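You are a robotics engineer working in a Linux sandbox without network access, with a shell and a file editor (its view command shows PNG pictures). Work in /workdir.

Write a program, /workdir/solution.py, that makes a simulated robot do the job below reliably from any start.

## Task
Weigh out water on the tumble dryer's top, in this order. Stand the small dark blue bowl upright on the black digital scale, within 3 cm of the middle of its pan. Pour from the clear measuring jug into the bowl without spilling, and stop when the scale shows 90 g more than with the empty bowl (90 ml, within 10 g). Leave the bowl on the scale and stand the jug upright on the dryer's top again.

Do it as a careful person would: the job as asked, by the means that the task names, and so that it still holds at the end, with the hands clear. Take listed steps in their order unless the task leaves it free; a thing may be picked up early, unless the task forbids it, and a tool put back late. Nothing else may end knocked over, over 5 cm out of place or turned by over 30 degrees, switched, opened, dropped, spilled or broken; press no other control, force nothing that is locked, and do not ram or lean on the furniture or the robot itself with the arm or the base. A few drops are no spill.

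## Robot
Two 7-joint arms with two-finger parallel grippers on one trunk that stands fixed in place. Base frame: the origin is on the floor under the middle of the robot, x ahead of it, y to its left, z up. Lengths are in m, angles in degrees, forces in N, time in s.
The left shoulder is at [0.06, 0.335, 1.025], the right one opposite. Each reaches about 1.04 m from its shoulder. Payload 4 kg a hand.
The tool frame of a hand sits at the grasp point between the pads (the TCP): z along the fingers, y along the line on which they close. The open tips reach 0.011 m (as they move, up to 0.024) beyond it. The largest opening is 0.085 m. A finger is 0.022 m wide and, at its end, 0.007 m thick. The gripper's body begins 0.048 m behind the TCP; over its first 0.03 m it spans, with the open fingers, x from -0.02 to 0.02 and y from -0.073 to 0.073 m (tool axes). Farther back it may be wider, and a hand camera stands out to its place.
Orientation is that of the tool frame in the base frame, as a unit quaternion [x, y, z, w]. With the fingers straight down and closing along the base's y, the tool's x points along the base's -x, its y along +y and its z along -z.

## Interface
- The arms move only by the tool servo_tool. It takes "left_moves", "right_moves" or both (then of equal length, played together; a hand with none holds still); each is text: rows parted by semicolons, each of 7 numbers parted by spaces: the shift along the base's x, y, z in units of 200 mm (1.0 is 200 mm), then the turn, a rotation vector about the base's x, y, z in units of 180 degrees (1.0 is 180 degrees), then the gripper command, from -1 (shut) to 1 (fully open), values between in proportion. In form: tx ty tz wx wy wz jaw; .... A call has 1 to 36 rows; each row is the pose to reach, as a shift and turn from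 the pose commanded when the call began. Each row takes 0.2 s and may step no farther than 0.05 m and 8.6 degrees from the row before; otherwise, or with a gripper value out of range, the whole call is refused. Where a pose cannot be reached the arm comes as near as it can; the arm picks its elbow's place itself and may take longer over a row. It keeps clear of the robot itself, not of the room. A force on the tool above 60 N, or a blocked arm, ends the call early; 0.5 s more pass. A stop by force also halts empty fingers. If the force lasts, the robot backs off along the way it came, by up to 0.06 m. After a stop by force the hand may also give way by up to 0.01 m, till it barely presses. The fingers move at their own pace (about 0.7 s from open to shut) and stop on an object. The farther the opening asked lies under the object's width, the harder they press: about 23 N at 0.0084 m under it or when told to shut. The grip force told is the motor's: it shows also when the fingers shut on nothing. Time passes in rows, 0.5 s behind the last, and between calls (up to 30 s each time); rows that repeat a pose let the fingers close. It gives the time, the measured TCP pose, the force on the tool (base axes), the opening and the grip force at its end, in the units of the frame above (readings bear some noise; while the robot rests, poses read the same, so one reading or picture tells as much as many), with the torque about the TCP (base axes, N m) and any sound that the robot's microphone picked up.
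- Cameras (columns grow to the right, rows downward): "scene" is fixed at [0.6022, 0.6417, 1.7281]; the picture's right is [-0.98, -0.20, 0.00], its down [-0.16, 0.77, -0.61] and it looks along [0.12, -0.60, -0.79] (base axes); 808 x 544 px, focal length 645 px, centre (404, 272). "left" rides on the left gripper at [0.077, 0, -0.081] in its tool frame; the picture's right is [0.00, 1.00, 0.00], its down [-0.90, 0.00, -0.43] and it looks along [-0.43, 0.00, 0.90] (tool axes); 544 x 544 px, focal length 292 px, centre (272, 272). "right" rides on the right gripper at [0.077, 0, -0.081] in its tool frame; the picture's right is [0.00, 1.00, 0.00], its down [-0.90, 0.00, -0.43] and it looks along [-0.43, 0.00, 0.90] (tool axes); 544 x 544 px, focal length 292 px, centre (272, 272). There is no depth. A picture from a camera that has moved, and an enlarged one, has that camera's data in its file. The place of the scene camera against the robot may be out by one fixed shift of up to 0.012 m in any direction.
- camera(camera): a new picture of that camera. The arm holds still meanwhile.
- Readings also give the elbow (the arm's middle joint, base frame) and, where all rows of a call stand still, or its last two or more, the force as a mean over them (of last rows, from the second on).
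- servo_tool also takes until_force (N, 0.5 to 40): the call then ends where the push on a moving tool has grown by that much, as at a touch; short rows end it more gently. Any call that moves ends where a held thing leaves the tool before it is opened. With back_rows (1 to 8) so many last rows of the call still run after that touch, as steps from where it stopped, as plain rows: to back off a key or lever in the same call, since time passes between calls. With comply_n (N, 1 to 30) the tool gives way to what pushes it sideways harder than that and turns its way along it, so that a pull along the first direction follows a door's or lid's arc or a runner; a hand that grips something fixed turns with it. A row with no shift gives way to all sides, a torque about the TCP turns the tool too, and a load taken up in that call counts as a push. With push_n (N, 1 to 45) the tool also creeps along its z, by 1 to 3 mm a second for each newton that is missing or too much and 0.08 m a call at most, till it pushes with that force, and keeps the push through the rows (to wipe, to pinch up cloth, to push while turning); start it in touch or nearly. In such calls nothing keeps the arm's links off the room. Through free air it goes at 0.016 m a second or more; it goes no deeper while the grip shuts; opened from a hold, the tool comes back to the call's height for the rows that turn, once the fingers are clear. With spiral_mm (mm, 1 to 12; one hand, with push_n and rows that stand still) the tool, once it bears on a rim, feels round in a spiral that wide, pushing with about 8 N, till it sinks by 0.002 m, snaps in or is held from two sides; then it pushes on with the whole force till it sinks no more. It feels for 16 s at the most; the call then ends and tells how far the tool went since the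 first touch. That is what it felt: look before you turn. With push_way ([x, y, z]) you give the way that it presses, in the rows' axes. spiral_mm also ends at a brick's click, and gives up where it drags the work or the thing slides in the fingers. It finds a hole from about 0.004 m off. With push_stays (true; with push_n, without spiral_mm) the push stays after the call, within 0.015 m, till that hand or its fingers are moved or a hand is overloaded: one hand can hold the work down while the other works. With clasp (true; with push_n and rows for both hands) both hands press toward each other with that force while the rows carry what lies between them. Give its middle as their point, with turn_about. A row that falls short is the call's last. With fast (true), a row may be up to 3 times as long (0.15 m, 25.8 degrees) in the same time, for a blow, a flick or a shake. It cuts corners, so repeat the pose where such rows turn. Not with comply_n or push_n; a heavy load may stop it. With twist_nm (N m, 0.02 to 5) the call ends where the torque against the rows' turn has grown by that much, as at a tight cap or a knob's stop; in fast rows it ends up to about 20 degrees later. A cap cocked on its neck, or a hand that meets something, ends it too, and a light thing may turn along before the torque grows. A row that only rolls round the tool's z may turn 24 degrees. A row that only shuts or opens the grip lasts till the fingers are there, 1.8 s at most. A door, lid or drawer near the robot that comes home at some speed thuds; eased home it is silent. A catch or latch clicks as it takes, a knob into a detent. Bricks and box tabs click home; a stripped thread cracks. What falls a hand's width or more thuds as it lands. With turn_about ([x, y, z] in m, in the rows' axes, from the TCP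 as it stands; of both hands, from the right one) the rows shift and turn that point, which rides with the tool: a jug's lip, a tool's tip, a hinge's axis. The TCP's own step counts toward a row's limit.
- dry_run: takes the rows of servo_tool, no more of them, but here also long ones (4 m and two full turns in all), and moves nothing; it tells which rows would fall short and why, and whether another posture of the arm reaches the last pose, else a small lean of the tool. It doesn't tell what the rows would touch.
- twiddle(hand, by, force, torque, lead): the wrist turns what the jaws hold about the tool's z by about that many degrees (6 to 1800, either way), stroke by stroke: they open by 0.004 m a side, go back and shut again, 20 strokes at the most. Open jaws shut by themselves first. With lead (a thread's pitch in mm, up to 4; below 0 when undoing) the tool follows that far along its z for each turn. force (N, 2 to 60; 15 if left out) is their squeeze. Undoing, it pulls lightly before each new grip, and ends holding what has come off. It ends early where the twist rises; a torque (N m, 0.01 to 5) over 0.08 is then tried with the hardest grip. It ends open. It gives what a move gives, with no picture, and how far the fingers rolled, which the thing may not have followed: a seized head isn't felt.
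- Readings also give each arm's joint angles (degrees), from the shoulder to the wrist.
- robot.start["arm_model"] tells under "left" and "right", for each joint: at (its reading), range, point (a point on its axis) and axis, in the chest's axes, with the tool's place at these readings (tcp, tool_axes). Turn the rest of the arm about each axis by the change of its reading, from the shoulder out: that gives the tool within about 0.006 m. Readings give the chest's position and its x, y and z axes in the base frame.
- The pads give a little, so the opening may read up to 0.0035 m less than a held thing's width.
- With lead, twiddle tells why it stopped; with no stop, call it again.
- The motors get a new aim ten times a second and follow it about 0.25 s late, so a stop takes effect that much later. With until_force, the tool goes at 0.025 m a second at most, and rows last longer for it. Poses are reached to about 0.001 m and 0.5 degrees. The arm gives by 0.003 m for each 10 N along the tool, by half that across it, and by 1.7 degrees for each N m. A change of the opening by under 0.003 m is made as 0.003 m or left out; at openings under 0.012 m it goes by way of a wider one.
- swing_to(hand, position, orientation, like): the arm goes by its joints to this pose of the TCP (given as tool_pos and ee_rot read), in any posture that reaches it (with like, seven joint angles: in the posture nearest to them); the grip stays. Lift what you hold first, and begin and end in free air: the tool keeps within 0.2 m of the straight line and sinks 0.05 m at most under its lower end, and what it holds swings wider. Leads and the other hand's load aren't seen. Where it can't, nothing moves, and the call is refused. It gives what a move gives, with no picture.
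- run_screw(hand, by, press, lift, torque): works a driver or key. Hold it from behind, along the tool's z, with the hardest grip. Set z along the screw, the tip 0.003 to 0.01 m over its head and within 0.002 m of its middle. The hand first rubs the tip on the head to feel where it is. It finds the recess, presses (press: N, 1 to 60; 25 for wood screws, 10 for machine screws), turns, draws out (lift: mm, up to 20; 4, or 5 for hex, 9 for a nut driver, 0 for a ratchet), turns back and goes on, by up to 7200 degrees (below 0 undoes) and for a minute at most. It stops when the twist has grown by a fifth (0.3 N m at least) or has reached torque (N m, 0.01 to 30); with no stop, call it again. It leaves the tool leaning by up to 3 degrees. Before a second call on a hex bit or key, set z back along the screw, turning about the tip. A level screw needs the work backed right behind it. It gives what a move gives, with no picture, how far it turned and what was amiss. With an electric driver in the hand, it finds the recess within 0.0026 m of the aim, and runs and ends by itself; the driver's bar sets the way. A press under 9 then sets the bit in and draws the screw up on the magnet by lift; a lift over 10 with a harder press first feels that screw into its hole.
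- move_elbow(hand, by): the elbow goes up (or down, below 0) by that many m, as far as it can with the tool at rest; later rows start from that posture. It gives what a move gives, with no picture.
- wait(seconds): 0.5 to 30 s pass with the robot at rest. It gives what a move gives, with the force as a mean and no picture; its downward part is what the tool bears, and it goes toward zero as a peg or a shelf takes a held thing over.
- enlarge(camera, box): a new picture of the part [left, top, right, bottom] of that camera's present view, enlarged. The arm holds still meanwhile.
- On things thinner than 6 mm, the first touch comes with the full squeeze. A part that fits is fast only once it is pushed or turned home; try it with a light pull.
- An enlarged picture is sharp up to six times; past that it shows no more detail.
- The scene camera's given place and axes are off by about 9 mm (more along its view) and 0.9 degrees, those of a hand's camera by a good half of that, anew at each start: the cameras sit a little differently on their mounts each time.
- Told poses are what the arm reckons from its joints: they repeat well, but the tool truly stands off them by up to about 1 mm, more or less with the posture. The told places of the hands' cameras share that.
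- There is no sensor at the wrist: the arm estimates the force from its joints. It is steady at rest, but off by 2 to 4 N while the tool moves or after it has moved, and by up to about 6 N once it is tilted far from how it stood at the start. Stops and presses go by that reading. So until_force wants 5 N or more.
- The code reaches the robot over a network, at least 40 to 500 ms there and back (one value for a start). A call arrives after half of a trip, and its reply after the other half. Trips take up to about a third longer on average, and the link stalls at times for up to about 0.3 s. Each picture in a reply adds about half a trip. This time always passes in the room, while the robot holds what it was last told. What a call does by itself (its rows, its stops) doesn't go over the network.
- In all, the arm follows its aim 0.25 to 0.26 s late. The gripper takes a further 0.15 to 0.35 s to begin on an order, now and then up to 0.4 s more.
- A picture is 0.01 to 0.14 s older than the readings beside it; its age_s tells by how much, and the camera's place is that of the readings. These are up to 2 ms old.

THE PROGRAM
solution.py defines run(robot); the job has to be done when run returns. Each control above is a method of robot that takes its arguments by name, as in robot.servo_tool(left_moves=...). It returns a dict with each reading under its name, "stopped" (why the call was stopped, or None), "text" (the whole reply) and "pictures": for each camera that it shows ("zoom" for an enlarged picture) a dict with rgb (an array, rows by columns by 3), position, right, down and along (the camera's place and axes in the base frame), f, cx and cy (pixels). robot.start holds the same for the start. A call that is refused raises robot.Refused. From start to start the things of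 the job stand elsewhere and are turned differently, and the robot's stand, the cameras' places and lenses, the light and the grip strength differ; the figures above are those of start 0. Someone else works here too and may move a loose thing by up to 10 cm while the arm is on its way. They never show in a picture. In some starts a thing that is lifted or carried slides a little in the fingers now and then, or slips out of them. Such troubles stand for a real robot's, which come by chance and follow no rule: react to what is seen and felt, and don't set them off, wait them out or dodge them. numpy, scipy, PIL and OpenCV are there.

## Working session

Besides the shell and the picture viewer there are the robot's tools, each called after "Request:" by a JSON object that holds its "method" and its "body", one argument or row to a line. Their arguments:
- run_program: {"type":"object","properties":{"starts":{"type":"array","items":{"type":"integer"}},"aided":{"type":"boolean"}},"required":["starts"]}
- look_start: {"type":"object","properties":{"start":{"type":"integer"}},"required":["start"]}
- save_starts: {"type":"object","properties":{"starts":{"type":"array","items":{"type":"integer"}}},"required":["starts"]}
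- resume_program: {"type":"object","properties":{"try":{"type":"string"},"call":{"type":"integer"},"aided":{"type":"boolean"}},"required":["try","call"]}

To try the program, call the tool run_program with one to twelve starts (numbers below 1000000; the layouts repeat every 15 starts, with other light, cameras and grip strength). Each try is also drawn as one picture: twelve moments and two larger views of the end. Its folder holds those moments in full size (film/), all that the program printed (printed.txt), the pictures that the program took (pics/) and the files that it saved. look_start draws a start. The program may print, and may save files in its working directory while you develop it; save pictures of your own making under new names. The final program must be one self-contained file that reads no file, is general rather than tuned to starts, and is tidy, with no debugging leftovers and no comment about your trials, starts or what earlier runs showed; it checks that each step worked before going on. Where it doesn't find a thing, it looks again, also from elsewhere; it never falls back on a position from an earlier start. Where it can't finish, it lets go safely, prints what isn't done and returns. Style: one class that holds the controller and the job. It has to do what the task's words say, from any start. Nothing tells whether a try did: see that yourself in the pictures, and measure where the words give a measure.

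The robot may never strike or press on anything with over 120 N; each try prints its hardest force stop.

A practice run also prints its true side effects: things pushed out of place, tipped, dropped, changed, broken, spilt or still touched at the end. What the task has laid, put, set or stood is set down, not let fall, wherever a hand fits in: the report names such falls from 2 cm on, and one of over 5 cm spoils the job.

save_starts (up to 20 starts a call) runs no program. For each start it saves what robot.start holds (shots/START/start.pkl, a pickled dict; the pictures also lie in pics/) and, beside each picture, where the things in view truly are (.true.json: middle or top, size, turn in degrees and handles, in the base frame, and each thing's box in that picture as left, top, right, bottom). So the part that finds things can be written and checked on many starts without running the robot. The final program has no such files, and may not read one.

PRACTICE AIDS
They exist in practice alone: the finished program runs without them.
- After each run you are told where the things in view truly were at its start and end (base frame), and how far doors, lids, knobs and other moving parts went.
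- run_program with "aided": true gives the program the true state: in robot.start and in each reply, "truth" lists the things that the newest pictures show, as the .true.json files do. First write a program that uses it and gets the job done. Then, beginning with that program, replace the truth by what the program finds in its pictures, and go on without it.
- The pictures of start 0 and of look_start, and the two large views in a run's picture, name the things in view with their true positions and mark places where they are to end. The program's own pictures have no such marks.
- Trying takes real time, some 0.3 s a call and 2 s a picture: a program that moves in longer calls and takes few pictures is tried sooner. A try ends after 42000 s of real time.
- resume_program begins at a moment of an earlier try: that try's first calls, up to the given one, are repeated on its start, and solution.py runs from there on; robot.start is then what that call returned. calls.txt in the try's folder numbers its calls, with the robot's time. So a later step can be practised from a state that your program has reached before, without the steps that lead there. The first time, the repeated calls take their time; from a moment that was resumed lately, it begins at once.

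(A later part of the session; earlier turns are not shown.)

```bash
cd /workdir/runs; for r in 017*; do echo == $r; grep "WATCH\|TILT\|tilt_through\|REFUSED\|DRY\|SHORT\|TEXT\|there False\|one:\|measure_jug\|STOP" $r/log.txt | sed -E 's/servo r tilt_through<tilt_through<[a-z_]+//; s/np.float64//g' | cut -c1-190; done
```

```text
== 017_start31
  pic16 measure_jug ([0.6839, -0.2191, 0.85], (-83.0), (0.081)) ([0.686, -0.235, 0.922], -84.0, 0)
  WATCH True 140 tilt 0.0 ([0.689, -0.233, 0.923], -81.0, 0)
#46 t87.6  [0.7627, -0.1426, 1.0335] F [-0.2, 0.8, -8.5] gap 0.0101 q [32, 40, -1, 86, -92, -46, 105] 
  TILT max 39.39 end 39.39 rows 14 sag 3.30 True
#47 t91.0  [0.7622, -0.1391, 1.0365] F [-1.3, -0.7, -8.5] gap 0.0101 q [33, 40, 0, 85, -92, -48, 107] 
  TILT max 48.55 end 41.55 rows 13 sag 3.30 True
  WATCH True 155 tilt 41.5 ([0.774, -0.095, 0.964], -88.0, 41)
#51 t96.0  [0.7636, -0.136, 1.0415] F [-0.3, 0.7, -7.8] gap 0.0101 q [34, 41, 0, 83, -94, -51, 110] 
  TILT max 51.97 end 44.97 rows 13 sag 3.30 True
  WATCH True 198 tilt 45.0 ([0.775, -0.095, 0.966], -88.0, 44)
#55 t100.8  [0.7621, -0.1344, 1.0412] F [-1.0, 0.4, -6.9] gap 0.0101 q [34, 41, 0, 84, -93, -51, 109] 
  TILT max 51.80 end 44.80 rows 12 sag 3.30 True
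  WATCH True 216 tilt 44.8 ([0.773, -0.094, 0.966], -88.0, 44)
#59 t105.5  [0.7644, -0.1351, 1.0417] F [-0.4, -0.3, -7.3] gap 0.0101 q [34, 41, 0, 83, -93, -51, 110] 
  TILT max 52.05 end 45.05 rows 12 sag 3.30 True
  WATCH True 228 tilt 45.1 ([0.775, -0.094, 0.966], -88.0, 45)
#63 t111.0  [0.7619, -0.2348, 0.9608] F [0.6, 0.7, -8.3] gap 0.0101 q [-2, 38, -19, 104, -40, -25, 37] 
  TILT max 41.30 end 0.00 rows 12 sag 3.30 True
  pic35 measure_jug ([0.6866, -0.2161, 0.85], (-80.0), (0.0705)) ([0.689, -0.231, 0.922], -81.0, 0)
Done: the bowl stands on the scale with 88 g of water, and the jug stands on the dryer.
== 017_start34
  pic15 measure_jug ([0.8008, -0.1677, 0.85], (-149.0), (0.0795)) ([0.789, -0.174, 0.922], -149.0, 0)
  pic19 measure_jug ([0.7489, -0.1411, 0.85], (-87.0), (0.0805)) ([0.751, -0.154, 0.922], -87.0, 0)
  WATCH True 140 tilt 0.0 ([0.751, -0.155, 0.923], -86.0, 0)
#61 t119.1  [0.7625, -0.0939, 1.0345] F [-0.9, 0.3, -8.6] gap 0.0101 q [70, 59, 71, 81, -9, 22, -12] 
  TILT max 39.59 end 39.59 rows 14 sag 3.30 True
#62 t122.4  [0.7625, -0.0909, 1.037] F [-2.2, -1.6, -8.4] gap 0.0101 q [71, 61, 72, 80, -8, 24, -13] 
  TILT max 48.72 end 41.72 rows 13 sag 3.30 True
  WATCH True 157 tilt 41.7 ([0.769, -0.049, 0.962], -90.0, 41)
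#66 t127.2  [0.7625, -0.0858, 1.0421] F [0.2, 0.8, -7.4] gap 0.0101 q [71, 62, 74, 78, -6, 26, -13] 
  TILT max 51.97 end 44.97 rows 13 sag 3.30 True
  WATCH True 199 tilt 45.0 ([0.769, -0.048, 0.965], -90.0, 44)
#70 t131.8  [0.7636, -0.0863, 1.0418] F [-2.2, -0.8, -7.9] gap 0.0095 q [71, 62, 73, 78, -6, 26, -13] 
  TILT max 51.77 end 44.77 rows 12 sag 3.30 True
  WATCH True 216 tilt 44.8 ([0.77, -0.047, 0.964], -90.0, 44)
#74 t136.3  [0.7616, -0.0858, 1.0421] F [0.3, -2.4, -6.6] gap 0.0095 q [71, 62, 73, 78, -6, 26, -13] 
  TILT max 52.09 end 45.09 rows 12 sag 3.30 True
  WATCH True 228 tilt 45.1 ([0.768, -0.047, 0.965], -90.0, 45)
#78 t140.8  [0.7643, -0.1796, 0.9619] F [-0.9, -1.9, -8.0] gap 0.0101 q [34, 39, 25, 102, -9, -14, -14] 
  TILT max 41.33 end 0.00 rows 12 sag 3.30 True
  pic38 measure_jug ([0.7479, -0.1411, 0.85], (-88.0), (0.069)) ([0.75, -0.154, 0.922], -88.0, 0)
Done: the bowl stands on the scale with 88 g of water, and the jug stands on the dryer.
== 017_start37
  pic15 measure_jug ([0.651, -0.2288, 0.85], (-15.0), (0.082)) ([0.664, -0.235, 0.922], -16.0, 0)
  pic19 measure_jug ([0.7012, -0.1871, 0.85], (-92.0), (0.0815)) ([0.699, -0.204, 0.922], -94.0, 0)
  WATCH True 140 tilt 0.0 ([0.704, -0.204, 0.923], -91.0, 0)
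#61 t130.8  [0.7128, -0.1412, 1.0326] F [3.3, -0.7, -9.4] gap 0.0099 q [2, 49, -58, 94, -69, -80, 102] 
  TILT max 39.18 end 39.18 rows 14 sag 6.10 True
#62 t134.4  [0.7137, -0.1375, 1.0372] F [2.4, 1.7, -7.2] gap 0.0099 q [6, 49, -56, 92, -69, -83, 107] 
  TILT max 48.38 end 41.38 rows 13 sag 2.90 True
  WATCH True 157 tilt 41.4 ([0.724, -0.095, 0.962], -90.0, 41)
#66 t140.4  [0.7123, -0.1326, 1.0414] F [2.4, 1.9, -6.9] gap 0.0099 q [7, 50, -55, 91, -70, -85, 110] 
  TILT max 51.67 end 44.67 rows 13 sag 2.90 True
  WATCH True 196 tilt 44.7 ([0.723, -0.095, 0.964], -90.0, 44)
#70 t146.3  [0.7145, -0.1328, 1.0417] F [2.1, 1.8, -7.0] gap 0.0099 q [8, 50, -54, 91, -70, -85, 110] 
  TILT max 51.77 end 44.77 rows 12 sag 2.90 True
  WATCH True 215 tilt 44.8 ([0.725, -0.095, 0.965], -90.0, 45)
#74 t152.2  [0.7149, -0.132, 1.0419] F [3.4, 0.7, -7.8] gap 0.0099 q [8, 50, -54, 91, -69, -85, 110] 
  TILT max 52.07 end 45.07 rows 12 sag 2.90 True
  WATCH True 229 tilt 45.1 ([0.725, -0.094, 0.964], -89.0, 45)
#78 t158.3  [0.7127, -0.2318, 0.9603] F [2.9, 0.6, -9.3] gap 0.0103 q [-29, 56, -70, 112, -50, -58, 71] 
  TILT max 41.32 end 0.00 rows 12 sag 2.90 True
  pic38 measure_jug ([0.7046, -0.1828, 0.85], (-91.0), (0.072)) ([0.703, -0.2, 0.922], -91.0, 0)
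Done: the bowl stands on the scale with 89 g of water, and the jug stands on the dryer.
== 017_start38
  pic18 measure_jug ([0.7545, -0.1215, 0.85], (-77.0), (0.0815)) ([0.758, -0.137, 0.922], -77.0, 0)
  WATCH True 140 tilt 0.0 ([0.762, -0.135, 0.923], -75.0, 0)
#52 t88.1  [0.7083, -0.0886, 1.0302] F [-1.8, 1.3, -6.8] gap 0.0099 q [81, 73, 96, 90, -58, 32, 24] 
  TILT max 39.18 end 39.18 rows 14 sag 2.90 True
#53 t91.5  [0.7076, -0.0821, 1.0365] F [-2.8, 2.0, -4.5] gap 0.0099 q [81, 74, 97, 89, -55, 34, 22] 
  TILT max 48.38 end 41.38 rows 13 sag 2.90 True
  WATCH True 158 tilt 41.4 ([0.719, -0.039, 0.963], -88.0, 41)
#57 t96.1  [0.7071, -0.0777, 1.0405] F [-1.2, 2.2, -5.8] gap 0.0099 q [81, 76, 98, 87, -51, 35, 20] 
  TILT max 51.61 end 44.61 rows 13 sag 2.90 True
  WATCH True 198 tilt 44.6 ([0.718, -0.038, 0.966], -87.0, 44)
#62 t100.8  [0.708, -0.0771, 1.0407] F [0.0, 2.4, -5.2] gap 0.0099 q [81, 76, 98, 86, -51, 35, 20] 
  TILT max 51.54 end 44.54 rows 12 sag 2.90 True
  WATCH True 216 tilt 44.5 ([0.72, -0.038, 0.966], -87.0, 44)
#66 t105.2  [0.7079, -0.077, 1.0412] F [-0.2, 1.5, -5.2] gap 0.0099 q [81, 76, 98, 87, -52, 35, 20] 
  TILT max 51.79 end 44.79 rows 12 sag 2.90 True
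  WATCH True 228 tilt 44.8 ([0.72, -0.038, 0.966], -88.0, 45)
#70 t109.8  [0.7072, -0.1838, 0.961] F [-1.1, 0.6, -4.3] gap 0.0099 q [24, 32, 6, 112, -34, -24, 16] 
  TILT max 41.06 end 0.00 rows 12 sag 2.90 True
  pic38 measure_jug ([0.7562, -0.1194, 0.85], (-74.0), (0.071)) ([0.76, -0.135, 0.922], -75.0, 0)
Done: the bowl stands on the scale with 88 g of water, and the jug stands on the dryer.
== 017_start40
  pic16 measure_jug ([0.8425, -0.1974, 0.85], (-137.0), (0.082)) ([0.83, -0.209, 0.922], -137.0, 0)
  pic20 measure_jug ([0.8015, -0.1851, 0.85], (-88.0), (0.0815)) ([0.801, -0.201, 0.922], -88.0, 0)
  WATCH True 140 tilt 0.0 ([0.806, -0.199, 0.923], -86.0, 0)
#63 t112.0  [0.811, -0.1367, 1.0311] F [0.7, 1.4, -6.3] gap 0.0099 q [62, 60, 68, 77, -13, 19, -6] 
  TILT max 39.18 end 39.18 rows 14 sag 2.90 True
#64 t115.3  [0.8112, -0.1315, 1.036] F [1.3, 0.6, -6.7] gap 0.0099 q [62, 61, 70, 75, -12, 22, -6] 
  TILT max 48.38 end 41.38 rows 13 sag 2.90 True
  WATCH True 157 tilt 41.4 ([0.822, -0.088, 0.963], -87.0, 42)
#68 t119.6  [0.8111, -0.127, 1.0408] F [0.3, 1.8, -6.4] gap 0.0099 q [63, 62, 71, 74, -10, 24, -6] 
  TILT max 51.67 end 44.67 rows 13 sag 2.90 True
  WATCH True 203 tilt 44.7 ([0.822, -0.088, 0.966], -87.0, 45)
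#72 t123.5  [0.8115, -0.126, 1.0424] F [0.2, 2.0, -5.7] gap 0.0099 q [63, 63, 72, 74, -10, 23, -7] 
  TILT max 51.98 end 44.98 rows 12 sag 2.90 True
  WATCH True 225 tilt 45.0 ([0.823, -0.087, 0.966], -87.0, 45)
#76 t127.7  [0.8123, -0.2316, 0.9611] F [0.6, 0.6, -7.0] gap 0.0099 q [18, 41, 12, 94, -9, -11, -4] 
  TILT max 41.23 end 0.00 rows 12 sag 2.90 True
  pic36 measure_jug ([0.8052, -0.1834, 0.85], (-85.0), (0.0715)) ([0.805, -0.199, 0.922], -85.0, 0)
Done: the bowl stands on the scale with 85 g of water, and the jug stands on the dryer.
== 017_start44
  pic17 measure_jug ([0.8019, -0.1642, 0.85], (-88.0), (0.0815)) ([0.801, -0.182, 0.922], -89.0, 0)
  WATCH True 140 tilt 0.0 ([0.806, -0.179, 0.923], -86.0, 0)
#48 t80.6  [0.7614, -0.0886, 1.0319] F [-0.3, 0.3, -5.4] gap 0.01 q [69, 56, 69, 83, -16, 20, -11] 
  TILT max 39.18 end 39.18 rows 14 sag 11.30 True
REFUSED servo_tool ['tilt_through', 'tilt_through', 'pour'] row 1 steps farther than a row can; nothing moved
#50 t83.3  [0.761, -0.182, 0.9617] F [-1.3, 0.6, -6.2] gap 0.0107 q [33, 38, 23, 102, -12, -14, -10] 
  TILT max 35.26 end 0.00 rows 10 sag 3.10 True
Not done: row 1 steps farther than a row can; nothing moved; 0 g of 90 g are weighed out.
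```

```bash
cd /workdir; wc dev/final.py; cat dev/final.py | head -520
```

```text
  776  4377 38109 dev/final.py
"""Weigh out water: stand the bowl on the scale, pour 90 g from the jug, stand the jug again.

The left hand carries the bowl and then watches the scale; the right hand works the jug.
Things are found by fitting their outlines to the edges in the hand cameras' pictures.
Lengths are in m, angles in degrees, poses are 4 x 4 matrices in the base frame.
"""
from itertools import product

import cv2
import numpy as np
from scipy.spatial.transform import Rotation

UP = np.array([0.0, 0.0, 1.0])

# The job.
TARGET, TOLERANCE = 90, 10

# The robot.
SHOULDER = {'left': np.array([0.06, 0.335, 1.025]), 'right': np.array([0.06, -0.335, 1.025])}
WRIST_LENGTH, WRIST_NEAR, WRIST_FAR = 0.3095, 0.26, 0.70
CAMERA_PLACE, CAMERA_ALONG = (0.077, 0.0, -0.081), (-0.43, 0.0, 0.90)
OPEN = 0.085
POSTURE = {'left': [15, 15, -15, 80, 15, 60, -35], 'right': [-15, 15, 0, 85, 0, 54, 0],
           'handle': [-15, 50, -30, 110, -3, -63, 28]}
VIEWPOINTS = ((0.55, 0.19), (0.67, 0.17), (0.60, 0.29), (0.62, 0.11))

# The things. The scale's x runs from its display to its pan, the jug's from its axis to its handle.
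TOP, PAN = 0.85, 0.868
WORK_MIDDLE, WORK_SPAN = np.array([0.8, 0.0, TOP]), 0.35
SCALE_HALF_WIDTH, DISPLAY_TO_PAN = 0.085, 0.104
BOWL_RADIUS, BOWL_HEIGHT, BOWL_TAPER = 0.044, 0.043, 14
JUG_RADIUS, JUG_HEIGHT, JUG_TAPER, JUG_FOOT, JUG_LIP = 0.058, 0.145, 4, 0.05, 0.073
HANDLE_HOLD, HANDLE_PITCH, HANDLE_THICKNESS = np.array([0.095, 0.0, 0.094]), 32, 0.0099

# Pouring. Tilted by t, the jug has TILT_VOLUME * tan(t) ml less room under its lip than upright;
# of so much EXCESS over the lip, so much RUNS_OUT in one dip.
TILT_VOLUME, BRIM = 560.0, 0.150
EXCESS = np.linspace(1, 400, 400)
RUNS_OUT = EXCESS - (EXCESS ** -1.5 + 2.84e-4) ** (-2 / 3)
CLEARANCE, STEEPEST = 0.013, 75

# The display's digits 0 to 9, as bitmaps of 20 rows by 16 columns.
DIGITS = ('00000ff01ff81e7c3c3c3c1c381e381e381e781e781e381e381e3c1e3c1c3c3c1ffc0ff807f00000',
          '000003e00fe03fe03fe011e001e001e001e001e001e001e001e001e001e001e007f03ffe3ffe0000',
          '01800ff03ff83efc7c3c383c003c003c007c00f801f007e00f801f003e003c007ffc7ffe7ffe0000',
          '00000ff01ff83ffc3c3c381e001c003c01f803f003f8007c001e001e381e7c1e3f7e1ffc0ff80000',
          '0000007800f801f803f803f807380f380e381c3838383838787c7fff7fff007c0038003800380000',
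          '00003ffc3ffc3c003800380038003ff07ff87ffc3c3c001e001e001e301e783c7ffc3ff81ff00000',
          '01800ff01ff83e7c3c3c3800780079e07ff87ffc7c3c783c781e781e781c3c3c3e7c1ff80ff00000',
          '00007ffc7ffc03fc003c0078007000f001e001e003c003c00780078007800f000f000f000f000000',
          '01801ff03ff83c3c783c783c783c3c3c1ff80ff03ff83c3c781e781e781e783e7c3c3ffc1ff00000',
          '01000ff03ff83e78783c783c781c781e783e7c3e3ffe1ffe071e001c003c383c3ef83ff81fe00300')


# ---------------------------------------------------------------- geometry

def unit(vector):
    return np.asarray(vector, float) / np.linalg.norm(vector)


def heading(angle):
    angle = np.radians(angle)
    return np.stack([np.cos(angle), np.sin(angle), 0 * angle], -1)


def azimuth(vector):
    return np.degrees(np.arctan2(vector[1], vector[0]))


def wrap(angle):
    return (angle + 180) % 360 - 180


def turn(axis, angle):
    return Rotation.from_rotvec(unit(axis) * np.radians(angle)).as_matrix()


def frame(z, towards_x):
    z = unit(z)
    y = unit(np.cross(z, towards_x))
    return np.column_stack([np.cross(y, z), y, z])


def pose(place, axes=np.eye(3)):
    matrix = np.eye(4)
    matrix[:3, :3], matrix[:3, 3] = axes, place
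    return matrix


def raised(start, height):
    return pose(UP * height) @ start


def carried(by, points):
    return np.asarray(points) @ by[:3, :3].T + by[:3, 3]


def apart(one, other):
    return np.linalg.norm((one - other)[:2])


def change(start, goal):
    """Shift and rotation vector (radians) from one pose to another, in the base's axes."""
    return goal[:3, 3] - start[:3, 3], Rotation.from_matrix(goal[:3, :3] @ start[:3, :3].T).as_rotvec()


def viewing(eye, target, picture_top=(1, 0, 0)):
    """The tool pose that puts the hand's camera at the eye, looking at the target."""
    camera = pose(CAMERA_PLACE, frame(CAMERA_ALONG, (1, 0, 0)))
    return pose(eye, frame(np.subtract(target, eye), picture_top)) @ np.linalg.inv(camera)


def rim_pinch(around, lean, radius, height, taper, overlap):
    """A grip on a vessel's wall, relative to its foot; the tool leans along the rim."""
    out = heading(around)
    down = -UP * np.cos(np.radians(taper)) - out * np.sin(np.radians(taper))
    along = np.cross(UP, out) * np.sign(lean)
    fingers = down * np.cos(np.radians(lean)) + along * np.sin(np.radians(abs(lean)))
    place = out * radius + UP * height + down * np.cos(np.radians(lean)) * overlap / 2
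    return pose(place + fingers * (overlap / 2 - 0.023), frame(fingers, along))


def wrist_reach(hand, tool):
    return np.linalg.norm(tool[:3, 3] - WRIST_LENGTH * tool[:3, 2] - SHOULDER[hand])


# ---------------------------------------------------------------- outlines, as lists of short strokes

def strokes(points):
    return np.stack([points[:-1], points[1:]], 1)


def ring(radius, height, count=48):
    return strokes(heading(np.linspace(0, 360, count + 1)) * radius / np.cos(np.pi / count) + UP * height)


def water_ring(level, count=48):
    return ring(0.0476 + 0.055 * level, level, count)


def jug_rim(wider=0.0):
    angles = np.r_[0:150:7.5, 150:210:5, 210:361:7.5]
    spout = np.interp(abs(angles - 180), [0, 5, 10, 15, 25, 35], [0.0118, 0.0108, 0.008, 0.005, 0.0015, 0])
    return strokes(heading(angles) * (JUG_RADIUS + spout + wider)[:, None] + UP * JUG_HEIGHT)


def jug_handle():
    out = np.array([62, 69, 76, 83, 89, 94, 95.5, 95.5, 95, 94.5]) / 1000
    up = np.array([134, 134, 134, 133, 129, 120, 105, 85, 65, 45]) / 1000
    return np.concatenate([strokes(np.c_[out, np.full(len(out), side), up]) for side in (-0.0105, 0.0105)])


def open_pads():
    """The edges of the open fingers' pads that the hand's camera sees, in the tool frame."""
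    ends = [((-10.1, 42.5, -21.7), (-10.1, 42.5, 8), 7), ((-7.1, 42.5, 12), (7.1, 42.5, 12), 5),
            ((10.1, 44.9, -21.7), (10.1, 44.9, 9), 7), ((10.1, 44.9, 11), (10.1, 48.9, 11), 4),
            ((10.1, 49.9, -21.7), (10.1, 49.9, 9), 7), ((10.1, 44.9, -23.7), (10.1, 49.9, -23.7), 4)]
    pad = np.concatenate([strokes(np.linspace(*edge)) for edge in ends]) / 1000
    return np.concatenate([pad, pad * [1, -1, 1]])


# ---------------------------------------------------------------- pictures

def analysed(picture):
    """The picture with its blueness and its edges (their doubled directions, weak ones shortened)."""
    tones = np.log(cv2.GaussianBlur(picture['rgb'].astype(np.float32), (0, 0), 0.7) + 12)
    blue = tones[..., 2] - tones[..., 0]
    slopes = [(cv2.Sobel(layer, cv2.CV_32F, 1, 0) + 1j * cv2.Sobel(layer, cv2.CV_32F, 0, 1)) / 8
              for layer in (tones.mean(2), 2 * blue)]
    edges = -sum(slope ** 2 for slope in slopes) / (sum(abs(slope) ** 2 for slope in slopes) + 0.012 ** 2)
    return dict(picture, blue=blue, edges=np.dstack([edges.real, edges.imag]).astype(np.float32))


def project(picture, points):
    axes = np.array([picture['right'], picture['down'], picture['along']], np.float32)
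    seen = (points - picture['position']).astype(np.float32) @ axes.T
    middle = np.array([picture['cx'] - 0.5, picture['cy'] - 0.5], np.float32)
    return seen[..., :2] * (np.float32(picture['f']) / np.maximum(seen[..., 2:], 1e-3)) + middle


def sample(layer, pixels):
    return cv2.remap(layer, pixels, None, cv2.INTER_LINEAR)


def lattice(middle, spans, step):
    ticks = [np.arange(-span, span + step / 2, step) for span in spans]
    return middle + np.stack(np.meshgrid(*ticks), -1).reshape(-1, 3)


def support(picture, outlines, slack):
    """How well the picture's edges run along each of the outlines, within the slack: 1 at best."""
    distance = np.linalg.norm(outlines[len(outlines) // 2].mean((0, 1)) - picture['position'])
    edges = cv2.GaussianBlur(picture['edges'], (0, 0), max(0.5, slack * picture['f'] / distance))
    ends = project(picture, outlines)
    seen = sample(edges, ends.mean(2))
    across, down = np.moveaxis(ends[:, :, 1] - ends[:, :, 0], -1, 0)
    agreement = seen[..., 0] * (across ** 2 - down ** 2) + seen[..., 1] * 2 * across * down
    return (agreement / (across ** 2 + down ** 2 + 1e-9)).mean(1)


def fit(picture, outline, near, spans, steps):
    """The place near a guess where an outline fits best, and its support there."""
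    for step in steps:
        places = lattice(near, spans, step)
        scores = support(picture, places[:, None, None] + outline, 0.6 * step)
        near, spans = places[scores.argmax()], np.minimum(spans, 1.5 * step)
    return near, scores.max()


def round_places(picture, places, radius, height):
    """The likeliest of these places for a vessel with such a rim, and their support."""
    scores = support(picture, places[:, None, None] + ring(radius, height, 24), 0.0015)
    best = np.argsort(-scores)[:4000]
    return places[best], scores[best]


def bluer_within(picture, places, inner, outer, height, contrast):
    """How much of the contrast in blueness shows between two circles about each place: 1 at most."""
    within, around = (sample(picture['blue'], project(picture, places[:, None] + ring(radius, height, 24)[:, 0]))
                      for radius in (inner, outer))
    return np.clip((within - around) / contrast, -1, 1).mean(1)


def find_pads(picture):
    """By how much the camera sits off its told place, in the tool's axes."""
    axes, place = picture['tool'][:3, :3], picture['tool'][:3, 3]
    seen, score = fit(picture, open_pads() @ axes.T, place, [0.018] * 3, (0.002, 0.0007, 0.0002))
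    return (place - seen) @ axes if score > 0.6 else None


def find_bowl(picture, scale, near=WORK_MIDDLE, span=WORK_SPAN):
    """The middle of the bowl's foot, on the dryer or on the scale."""
    places = lattice(near, (span, span, 0), 0.004)
    ahead, aside, _ = carried(np.linalg.inv(scale), places).T
    places[:, 2] = np.where((abs(ahead + 0.018) < 0.11) & (abs(aside) < SCALE_HALF_WIDTH), PAN, TOP)
    places, scores = round_places(picture, places, BOWL_RADIUS, BOWL_HEIGHT)
    scores = (scores + bluer_within(picture, places, 0.036, 0.062, BOWL_HEIGHT, 0.25)) / 2
    if scores.max() < 0.52:
        return None
    rim = np.concatenate([ring(BOWL_RADIUS + wider, BOWL_HEIGHT) for wider in (-0.002, 0.001)])
    return fit(picture, rim, places[scores.argmax()], (0.004, 0.004, 0), (0.001, 0.0004))[0]


def find_jug(picture, near=WORK_MIDDLE, span=WORK_SPAN):
    """The middle of the upright jug's foot, by its rim and the bluish disc of water under it."""
    places, scores = round_places(picture, lattice(near, (span, span, 0), 0.004), JUG_RADIUS, JUG_HEIGHT)
    water = [support(picture, places[:, None, None] + water_ring(level, 24), 0.0015)
             + bluer_within(picture, places, 0.047, 0.058, level, 0.05) for level in np.arange(0.04, 0.12, 0.006)]
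    scores = (scores + np.max(water, 0)) / 3
    return places[scores.argmax()] if scores.max() > 0.5 else None


def measure_jug(picture, foot):
    """The jug's pose and its water level, from a close picture from above."""
    foot, _ = fit(picture, ring(JUG_RADIUS, JUG_HEIGHT), foot, (0.012, 0.012, 0), (0.002, 0.0007))
    angles = np.arange(0.0, 360.0, 1.0)
    marks = np.concatenate([jug_handle(), jug_rim()[20:32]])
    scores = support(picture, np.stack([foot + marks @ turn(UP, angle).T for angle in angles]), 0.001)
    angle = angles[scores.argmax()]
    rim = np.concatenate([jug_rim(-0.001), jug_rim(0.001)]) @ turn(UP, angle).T
    foot, score = fit(picture, rim, foot, [0.003] * 3, (0.001, 0.0004))
    if score < 0.45 or scores.max() < 1.2 * scores[abs(wrap(angles - angle)) > 20].max():
        return None
    levels = np.arange(0.03, 0.125, 0.0005)
    level = levels[support(picture, np.stack([foot + water_ring(level) for level in levels]), 0.0005).argmax()]
    return pose([foot[0], foot[1], TOP], turn(UP, angle)), level


def from_above(picture, plane, rows, columns, step):
    """The picture in grey as it lies in a plane, with the plane's x upward."""
    ahead, left = np.meshgrid(*[((count - 1) / 2 - np.arange(count)) * step for count in (rows, columns)],
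                              indexing='ij')
    points = carried(plane, np.stack([ahead, left, 0 * left], -1))
    return sample(cv2.cvtColor(picture['rgb'], cv2.COLOR_RGB2GRAY), project(picture, points))


def find_display(picture, near=WORK_MIDDLE, span=WORK_SPAN):
    """The pose of the scale's display: a bright oblong of 60 by 24 mm at the pan's height."""
    middle, size = np.array([near[0], near[1], PAN]), int(span * 2000)
    grey = from_above(picture, pose(middle), size, size, 0.001)
    display, least = None, 12
    for threshold in range(25, 250, 12):
        for border in cv2.findContours(np.uint8(grey > threshold), cv2.RETR_LIST, cv2.CHAIN_APPROX_NONE)[0]:
            area = cv2.contourArea(border)
            if not 900 < area < 1800:
                continue
            corners = cv2.boxPoints(cv2.minAreaRect(border))
            short, long = sorted(np.diff(corners[:3], axis=0), key=np.linalg.norm)
            height, width = np.linalg.norm(short), np.linalg.norm(long)
            misfit = abs(width - 59) + 2 * abs(height - 23) + 30 * (1 - area / (width * height))
            if misfit < least:
                left, ahead = ((size - 1) / 2 - corners.mean(0)) / 1000
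                angle = wrap(-2 * azimuth(long)) / 2
                display, least = pose(middle + [ahead, left, 0], turn(UP, angle)), misfit
    return display


def display_ink(picture, display):
    """The display's face, squared up and evenly lit: 1 where it is black."""
    grey = from_above(picture, display, 144, 288, 0.00025)
    lit = grey > (np.percentile(grey, 10) + np.percentile(grey[40:104, 40:248], 85)) / 2
    borders = cv2.findContours(np.uint8(lit), cv2.RETR_EXTERNAL, cv2.CHAIN_APPROX_NONE)[0]
    border = max(borders, key=cv2.contourArea)[:, 0].astype(np.float32)
    corners = np.array([border[np.argmax(border @ way)] for way in ((-1, -1), (1, -1), (1, 1), (-1, 1))])
    square = cv2.getPerspectiveTransform(corners, np.array([[0, 0], [239, 0], [239, 95], [0, 95]], np.float32))
    face = cv2.warpPerspective(grey, square, (240, 96))[4:-4, 4:-4]
    ink = 1 - face / (cv2.morphologyEx(face, cv2.MORPH_CLOSE, np.ones((27, 27))) + 1.0)
    blank, black = np.percentile(ink, [30, 96])
    return np.clip((ink - blank) / (black - blank + 1e-6), 0, 1).astype(np.float32)


def glyph(bitmap):
    bits = np.unpackbits(np.frombuffer(bytes.fromhex(bitmap), np.uint8)).reshape(20, 16)
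    return cv2.GaussianBlur(cv2.resize(bits.astype(np.float32), (32, 40)), (0, 0), 0.7)


def read_display(picture, display):
    """The grams shown; the digits stand at an even pitch to the left of the letter g."""
    ink = display_ink(picture, display)
    letters = [box for box in cv2.connectedComponentsWithStats(np.uint8(ink > 0.5))[2][1:] if box[3] > 40]
    if not letters:
        return None
    left, top, width, height, _ = max(letters, key=lambda box: box[0])
    ink, shown = cv2.GaussianBlur(ink, (0, 0), 1.0), ''
    for place in range(3):
        across, down = 0.756 * height / 32, height / 40
        column, row = left + width / 2 - height * (1.15 + 0.756 * place), top + 0.26 * height
        window = np.array([[across, 0, column - 0.5 - 20.5 * across], [0, down, row - 0.5 - 24.5 * down]])
        slot = cv2.warpAffine(ink, window, (42, 50), flags=cv2.INTER_LINEAR | cv2.WARP_INVERSE_MAP)
        if (slot[5:-5, 5:-5] > 0.5).mean() < 0.08:
            break
        scores = [cv2.matchTemplate(slot, glyph(bitmap), cv2.TM_CCOEFF_NORMED).max() for bitmap in DIGITS]
        if max(scores) < 0.8:
            return None
        shown = str(np.argmax(scores)) + shown
    return int(shown) if shown else None


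class WaterWeigher:
    """Controls both arms and does the job with them."""

    def __init__(self, robot):
        self.robot = robot
        self.state = robot.start
        self.aim = {hand: self.tool(hand) for hand in SHOULDER}
        self.gap = {hand: OPEN for hand in SHOULDER}
        self.camera_offset = {hand: np.zeros(3) for hand in SHOULDER}
        self.scale = None       # pose of the middle of the pan
        self.bowl = None        # middle of the bowl's foot
        self.jug = None         # pose in which the jug last stood
        self.level = None       # height of the water in the jug
        self.sag = 0.0          # how far the jug leans forward in the grip on its handle
        self.tilt = 0.0         # how far the held jug is tilted
        self.grams = None       # last reading of the scale
        self.tare = None        # its reading with the empty bowl

    # ------------------------------------------------------------ moving

    def tool(self, hand):
        return pose(self.state[hand + '_tool_pos'], Rotation.from_quat(self.state[hand + '_ee_rot']).as_matrix())

    def rows(self, hand, poses):
        jaw = 2 * self.gap[hand] / OPEN - 1
        changes = (change(self.aim[hand], goal) for goal in poses)
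        rows = (np.r_[shift / 0.2, rotation / np.pi, jaw] for shift, rotation in changes)
        return {hand + '_moves': ';'.join(' '.join('%.6f' % value for value in row) for row in rows)}

    def reachable(self, hand, poses):
        return 'every row is in reach' in self.robot.dry_run(**self.rows(hand, poses))['text']

    def play(self, hand, poses, **stops):
        """Run through the poses, one a row; tell whether the hand got to the last."""
        for first in range(0, len(poses), 36):
            part = poses[first:first + 36]
            self.state = self.robot.servo_tool(**self.rows(hand, part), **stops)
            off = np.linalg.norm(self.tool(hand)[:3, 3] - part[-1][:3, 3])
            if self.state['stopped'] or 'out of reach' in self.state['text'] or off > 0.012:
                self.aim[hand] = self.tool(hand)
                return False
            self.aim[hand] = part[-1]
        return True

    def move(self, hand, *goals, speed=0.15, spin=30, **stops):
        """Go straight from goal to goal, at no more than so many m and degrees a second."""
        poses = [self.aim[hand]]
        for goal in goals:
            start = poses[-1]
            shift, rotation = change(start, goal)
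            seconds = max(np.linalg.norm(shift) / speed, np.degrees(np.linalg.norm(rotation)) / spin)
            for part in np.linspace(0, 1, int(seconds / 0.2) + 2)[1:]:
                axes = Rotation.from_rotvec(rotation * part).as_matrix() @ start[:3, :3]
                poses.append(pose(start[:3, 3] + shift * part, axes))
        return self.play(hand, poses[1:], **stops)

    def swing(self, hand, goal, posture):
        """Go by the joints into a known posture, or else straight."""
        try:
            self.state = self.robot.swing_to(hand=hand, position=goal[:3, 3].tolist(), like=POSTURE[posture],
                                             orientation=Rotation.from_matrix(goal[:3, :3]).as_quat().tolist())
            self.aim[hand] = self.tool(hand) if self.state['stopped'] else goal
        except self.robot.Refused:
            self.move(hand, goal)

    def set_gap(self, hand, gap):
        self.gap[hand] = gap
        self.play(hand, [self.aim[hand]] * 4)

    def holds(self, hand, thinnest=0.002, thickest=0.015):
        return thinnest < self.state[hand + '_finger_gap'] < thickest

    def lower(self, hand, goal):
        """Lower what the hand holds till it stands, which it should do at the goal."""
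        self.move(hand, raised(goal, -0.002), speed=0.015, until_force=16)

    def park(self, hand, viewpoint=VIEWPOINTS[0]):
        """Take the empty hand up and out of the way, open, looking down on its side of the dryer."""
        side = 1 if hand == 'left' else -1
        ahead, aside = viewpoint
        goal = viewing([ahead, side * aside, 1.29], [ahead + 0.12, side * (aside - 0.02), TOP])
        if self.aim[hand][2, 3] < 1.08:
            self.move(hand, raised(self.aim[hand], 1.09 - self.aim[hand][2, 3]))
        if self.gap[hand] < OPEN:
            self.set_gap(hand, OPEN)
        if not np.allclose(self.aim[hand], goal, atol=0.005):
            self.swing(hand, goal, hand)

    # ------------------------------------------------------------ looking

    def prepared(self, hand, picture):
        tool = self.tool(hand)
        place = np.asarray(picture['position']) + tool[:3, :3] @ self.camera_offset[hand]
        return analysed(dict(picture, hand=hand, tool=tool, position=place))

    def picture(self, hand):
        return self.prepared(hand, self.robot.camera(camera=hand)['pictures'][hand])

    def enlarged(self, picture, target, radius):
        """A new, enlarged picture of what lies about the target in a hand's present view."""
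        half = picture['f'] * radius / np.linalg.norm(target - picture['position'])
        size = np.array(picture['rgb'].shape[1::-1])
        middle = np.clip(project(picture, target), 20, size - 20)
        box = np.r_[np.maximum(middle - half, 0), np.minimum(middle + half, size)].astype(int).tolist()
        reply = self.robot.enlarge(camera=picture['hand'], box=box)
        return self.prepared(picture['hand'], reply['pictures']['zoom'])

    def survey(self, hand, find, what):
        """Look from one viewpoint after another till the finder gives something."""
        for viewpoint in VIEWPOINTS:
            self.park(hand, viewpoint)
            found = find(self.picture(hand))
            if found is not None:
                return found
        raise RuntimeError(what + ' could not be seen')

    def weigh(self, picture):
        """Find the scale in a hand's present view and read it till two readings agree."""
        display, before = find_display(picture), None
        for _ in range(0 if display is None else 6):
            close = self.enlarged(picture, display[:3, 3], 0.06)
            seen = find_display(close, display[:3, 3], 0.05)
            grams = None if seen is None else read_display(close, seen)
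            if grams is not None and before is not None and abs(grams - before) <= 1:
                self.scale, self.grams = seen @ pose([DISPLAY_TO_PAN, 0, 0]), grams
                return grams
            before = grams
        return None

    def see_scale_and_bowl(self, picture):
        if self.weigh(picture) is None:
            return None
        self.bowl = find_bowl(picture, self.scale)
        return self.bowl

    def see_jug(self, picture):
        """Find the jug in the right hand's present view, go over it and measure it."""
        foot = find_jug(picture)
        for _ in range(4):
            if foot is None:
                break
            self.move('right', viewing(foot + [-0.08, -0.01, 0.40], foot + [-0.03, 0, 0.10]))
            picture, before = self.picture('right'), foot
            foot = find_jug(picture, before, 0.13)
            if foot is not None and apart(foot, before) < 0.02:
                found = measure_jug(self.enlarged(picture, foot + UP * 0.11, 0.125), foot)
                if found is not None:
                    self.jug, self.level = found
                    return self.jug
        return None

    # ------------------------------------------------------------ carrying by the rim

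    def first_reachable(self, hand, options):
        """Of (cost, path) options, the cheapest path that the arm can follow from above."""
        for _, path in sorted(options, key=lambda option: option[0])[:40:3]:
            if self.reachable(hand, [raised(path[0], 0.06), *path, raised(path[-1], 0.06)]):
                return path
        raise RuntimeError('the %s hand finds no grip within its reach' % hand)

    def pinch(self, hand, grip):
        """Come down over a rim and shut the fingers on it; tell whether they hold it."""
        if not self.move(hand, grip, speed=0.06, until_force=10):
            return False
        self.set_gap(hand, 0)
        return self.holds(hand)

    def let_go_of_rim(self, hand):
        self.set_gap(hand, 0.03)
        self.move(hand, raised(self.aim[hand], 0.07), speed=0.08)

    # ------------------------------------------------------------ the bowl

    def bowl_centred(self, within):
        return self.bowl[2] == PAN and apart(self.bowl, self.scale[:3, 3]) < within

    def plan_bowl_grip(self):
        """A pinch on the bowl's wall, as upright as the reach allows, from the side away from the jug."""
        options = []
        for lean, around in product((20, -20, 30, -30, 40, -40, 50, -50, 58, -58), range(0, 360, 5)):
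            grip = rim_pinch(around, lean, BOWL_RADIUS - 0.003, BOWL_HEIGHT, BOWL_TAPER, 0.022)
            path = [pose(foot) @ grip for foot in (self.bowl, self.scale[:3, 3])]
```

```bash
cd /workdir; sed -n 520,1200p dev/final.py
```

```text
            path = [pose(foot) @ grip for foot in (self.bowl, self.scale[:3, 3])]
            reach = max(wrist_reach('left', raised(tool, height)) for tool in path for height in (0, 0.07))
            askew = abs(wrap(azimuth(grip[:3, 2]) - azimuth(self.bowl - SHOULDER['left'])))
            options.append((abs(lean) + 0.3 * askew + 1500 * max(0, reach - WRIST_FAR) + 5 * (grip[1, 3] < 0), path))
        return pose(-self.bowl) @ self.first_reachable('left', options)[0]

    def hover_over_bowl(self):
        """Go over the bowl, following it till it is seen to stand still; give the grip relative to it."""
        planned_for = None
        self.gap['left'] = 0.036
        for _ in range(6):
            if planned_for is None or apart(self.bowl, planned_for) > 0.02:
                grip, planned_for = self.plan_bowl_grip(), self.bowl
            self.move('left', raised(pose(self.bowl) @ grip, 0.06))
            before, self.bowl = self.bowl, find_bowl(self.picture('left'), self.scale, self.bowl, 0.13)
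            if self.bowl is None:
                break
            if apart(self.bowl, before) < 0.003:
                return grip
        return None

    def carry_bowl(self):
        """One go at taking the bowl to the middle of the pan, just clear of the scale."""
        grip = self.hover_over_bowl()
        if grip is None:
            return
        if self.pinch('left', pose(self.bowl) @ grip):
            lifted = pose([*self.bowl[:2], PAN + 0.016]) @ grip
            if self.move('left', lifted, speed=0.05) and self.holds('left'):
                self.weigh(self.picture('right'))
                goal = pose(self.scale[:3, 3]) @ grip
                if self.move('left', raised(goal, 0.016), speed=0.1) and self.holds('left'):
                    self.lower('left', goal)
            if self.holds('left') and self.aim['left'][2, 3] > lifted[2, 3] - 0.002:
                self.lower('left', raised(self.aim['left'], TOP - PAN - 0.016))
        self.let_go_of_rim('left')

    def centre_bowl(self):
        for _ in range(6):
            self.survey('left', self.see_scale_and_bowl, 'the scale with the bowl')
            if self.bowl_centred(0.015) and self.grams > 0:
                return
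            self.carry_bowl()
        raise RuntimeError('the bowl could not be stood on the scale')

    # ------------------------------------------------------------ the jug

    def handle_grip(self, jug, short=0.0):
        """The tool pose that holds the handle's bar from its side, or that stops so far short of it."""
        fingers = np.array([0, np.cos(np.radians(HANDLE_PITCH)), -np.sin(np.radians(HANDLE_PITCH))])
        return jug @ pose(HANDLE_HOLD - (0.008 + short) * fingers, frame(fingers, UP))

    def handle_at_hand(self, jug):
        return (-115 < azimuth(jug[:3, 0]) < -50 and wrist_reach('right', self.handle_grip(jug)) < WRIST_FAR
                and wrist_reach('right', self.handle_grip(jug, 0.08)) > WRIST_NEAR)

    def plan_jug_turn(self):
        """A path that takes the jug by its rim to the scale's side and turns its handle towards the right."""
        foot, facing = self.jug[:3, 3], azimuth(self.jug[:3, 0])
        spot = carried(self.scale, [-0.02, -0.21, TOP - PAN])
        options = []
        for goal, share in product((-90, -75, -60, -105), (1, 0.75, 0.5)):
            angle = wrap(goal - facing)
            stands = [self.jug] + [pose(spot, turn(UP, facing + angle * share * part)) for part in (0, 0.33, 0.67, 1)]
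            for lean, around in product((15, -15, 25, -25, 35, -35), np.r_[50:126:15, -50:-126:-15]):
                grip = rim_pinch(around, lean, JUG_RADIUS, JUG_HEIGHT, JUG_TAPER, 0.03)
                path = [stand @ grip for stand in stands]
                reach = max(wrist_reach('right', raised(tool, 0.06)) for tool in path)
                askew = max(abs(wrap(azimuth(tool[:3, 2]) - 10)) for tool in path)
                far_side = max(0, path[0][0, 3] - max(spot[0] + 0.08, foot[0] - 0.03))
                cost = (0.1 * abs(angle) + 100 * (1 - share) + 0.3 * abs(lean) + 0.3 * abs(goal + 85) + 500 * far_side
                        + 2000 * max(0, reach - WRIST_FAR) + 0.5 * max(0, askew - 60) + 5 * max(0, askew - 90))
                options.append((cost, path))
        return self.first_reachable('right', options)

    def turn_jug(self):
        """One go at turning the jug, lifted a little by its rim."""
        path, foot = self.plan_jug_turn(), self.jug[:3, 3]
        self.gap['right'] = 0.036
        self.move('right', raised(path[0], 0.06))
        seen = find_jug(self.picture('right'), foot, 0.02)
        if seen is None or apart(seen, foot) > 0.008:
            return
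        if self.pinch('right', path[0]):
            if self.move('right', raised(path[0], 0.015), speed=0.02) and self.holds('right'):
                self.move('right', *[raised(tool, 0.015) for tool in path[1:]], speed=0.05, spin=25)
            if self.holds('right'):
                self.lower('right', raised(self.aim['right'], path[0][2, 3] - self.aim['right'][2, 3]))
        self.let_go_of_rim('right')

    def jug_is_there(self):
        """Whether the right hand, close before the handle, sees the jug where it was measured."""
        outline = np.concatenate([jug_handle(), jug_rim()[::2], water_ring(self.level, 24)]) @ self.jug[:3, :3].T
        seen, score = fit(self.picture('right'), outline, self.jug[:3, 3], (0.03, 0.03, 0), (0.002, 0.001))
        return score > 0.25 and apart(seen, self.jug[:3, 3]) < 0.009

    def grip_handle(self):
        """One go at shutting the fingers on the handle; tell whether they hold it."""
        before = self.handle_grip(self.jug, 0.08)
        self.park('right')
        self.gap['right'] = 0.026
        self.swing('right', raised(before, 1.12 - before[2, 3]), 'handle')
        if not (self.move('right', before) and self.jug_is_there()):
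            return False
        if self.move('right', self.handle_grip(self.jug), speed=0.05, until_force=10):
            self.set_gap('right', 0)
            if self.holds('right', 0.0075, 0.0135):
                return True
        self.let_go_of_handle()
        return False

    def let_go_of_handle(self):
        self.set_gap('right', 0.026)
        self.move('right', self.aim['right'] @ pose([0, 0, -0.08]), speed=0.06)

    def take_jug(self):
        for _ in range(8):
            self.survey('right', self.see_jug, 'the jug')
            if not self.handle_at_hand(self.jug):
                self.turn_jug()
            elif self.grip_handle():
                return
        raise RuntimeError('the jug could not be taken by its handle')

    def holding(self, jug):
        """The tool pose that holds the jug in this pose, though it sags in the grip."""
        return self.handle_grip(jug @ pose(HANDLE_HOLD, turn((0, 1, 0), self.sag)) @ pose(-HANDLE_HOLD))

    def pouring(self, tilt):
        """The tool pose at this tilt: the jug leans over its foot's edge, which stays beside the scale,
        till its lip is over the bowl's middle; its wall just clears the dryer, the scale and the bowl."""
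        way = self.scale[:3, 1]
        axes = turn(np.cross(UP, way), tilt) @ frame(UP, -way)
        lip = np.array([-JUG_LIP, 0, JUG_HEIGHT])
        wall = axes @ (lip - [-JUG_FOOT, 0, 0])
        run, rise = wall @ way, wall[2]
        edge = (self.bowl - self.scale[:3, 3]) @ way + SCALE_HALF_WIDTH
        short = max(0, edge + 0.022 - run)
        height = max(TOP + rise, PAN + (edge - short) * rise / run,
                     PAN + BOWL_HEIGHT + (BOWL_RADIUS - short) * rise / run)
        place = np.r_[(self.bowl - short * way)[:2], height + CLEARANCE]
        return self.holding(pose(place - axes @ lip, axes))

    def tilt_through(self, tilts):
        """Tilt the jug to each of these angles, one a row; tell whether all went well."""
        self.feel_sag()
        done = self.play('right', [self.pouring(tilt) for tilt in tilts])
        self.tilt = tilts[-1]
        if not done:
            upright = self.tool('right') @ np.linalg.inv(self.holding(np.eye(4)))
            self.tilt = np.degrees(np.arccos(min(1, upright[2, 2])))
        return done and self.holds('right', 0.0075, 0.02)

    def tilt_to(self, tilt, step):
        return self.tilt_through(np.linspace(self.tilt, tilt, int(abs(tilt - self.tilt) / step) + 2)[1:])

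    def watch(self):
        """Read the scale from the left, and tell whether the bowl is seen on the middle of the pan."""
        for eye in ((-0.12, 0.20, 0.24), (-0.07, 0.24, 0.22), (-0.16, 0.24, 0.27)):
            goal = viewing(carried(self.scale, eye), carried(self.scale, (-0.06, 0, 0.01)))
            if apart(self.aim['left'][:3, 3], goal[:3, 3]) > 0.02:
                self.move('left', goal)
            picture = self.picture('left')
            if self.weigh(picture) is not None:
                bowl = find_bowl(picture, self.scale, self.scale[:3, 3], 0.13)
                if bowl is not None:
                    self.bowl = bowl
                    return self.bowl_centred(0.025)
        return False

    def feel_sag(self):
        """The jug's weight prises the fingers apart, the more the farther it sags."""
        sag = 2.9 + 2000 * max(0, self.state['right_finger_gap'] - HANDLE_THICKNESS)
        if abs(sag - self.sag) > 0.9:
            self.sag = sag

    def lift_jug(self):
        """Lift the jug and bring it, upright, to the scale's side; tell whether it came along."""
        self.sag = self.tilt = 0.0
        if not self.move('right', raised(self.aim['right'], 0.02), speed=0.02) or not self.holds('right', 0.0075, 0.02):
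            return False
        self.feel_sag()
        if not self.reachable('right', [self.pouring(tilt) for tilt in range(0, 61, 10)]):
            raise RuntimeError('the arm cannot tilt the jug over the bowl')
        return self.move('right', self.holding(raised(self.jug, 0.015)), self.pouring(0), speed=0.05, spin=20)

    def pour(self):
        """Pour in short dips, each sized by what the scale showed the one before to bring."""
        room = TILT_VOLUME * (BRIM - self.level) / JUG_LIP
        if not self.tilt_to(np.degrees(np.arctan(room / TILT_VOLUME)) - 4, 3.0):
            return
        for dip in range(10):
            before, missing = self.grams, self.tare + TARGET - self.grams
            if missing <= 5:
                return
            portion = min(missing, 17) if dip == 0 else missing if missing <= 30 else min(45, 0.65 * missing)
            tilt = np.degrees(np.arctan((room + np.interp(portion, RUNS_OUT, EXCESS)) / TILT_VOLUME))
            if tilt > STEEPEST:
                raise RuntimeError('no more water comes from the jug')
            down = np.linspace(self.tilt, tilt, max(4, int(np.ceil((tilt - self.tilt) / 2.2))) + 1)[1:]
            if not (self.tilt_through([*down, *[tilt] * 6, tilt - 3.5, tilt - 7]) and self.watch()):
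                return
            brought = max(0, self.grams - before)
            excess = np.interp(max(brought, 2), RUNS_OUT, EXCESS)
            room = TILT_VOLUME * np.tan(np.radians(tilt)) - excess + brought

    def stand_jug(self):
        """Right the jug, stand it where it was taken from and let go."""
        if self.tilt > 0 and self.holds('right', 0.0075, 0.02):
            self.tilt_to(0, 4.0)
        if self.holds('right', 0.0075, 0.02):
            self.move('right', self.holding(raised(self.jug, 0.015)), speed=0.05, spin=20)
            self.lower('right', self.handle_grip(self.jug))
        self.let_go_of_handle()
        self.tilt = 0.0

    # ------------------------------------------------------------ the job

    def weigh_out(self):
        for hand in SHOULDER:
            self.camera_offset[hand] = self.survey(hand, find_pads, 'the %s hand\'s fingers' % hand)
        for _ in range(5):
            self.centre_bowl()
            if self.tare is None:
                self.tare = self.grams
            if self.grams - self.tare >= TARGET - TOLERANCE + 2:
                return
            self.take_jug()
            try:
                if self.watch() and self.lift_jug():
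                    self.pour()
            finally:
                self.stand_jug()
            self.park('left')
            self.survey('right', self.see_jug, 'the jug, standing upright,')
            self.park('right')
        raise RuntimeError('the water could not be poured')

    def run(self):
        try:
            self.weigh_out()
            water = self.grams - self.tare
            if abs(water - TARGET) > TOLERANCE:
                raise RuntimeError('the bowl holds too much')
            print('Done: the bowl stands on the scale with %d g of water, and the jug stands on the dryer.' % water)
        except (RuntimeError, self.robot.Refused) as trouble:
            water = 0 if self.tare is None else self.grams - self.tare
            print('Not done: %s; %d g of %d g are weighed out.' % (trouble, water, TARGET))
            for hand in SHOULDER:
                if self.gap[hand] == 0:
                    self.lower(hand, raised(self.aim[hand], -0.04))
                    self.let_go_of_rim(hand)
                self.park(hand)


def run(robot):
    WaterWeigher(robot).run()
```

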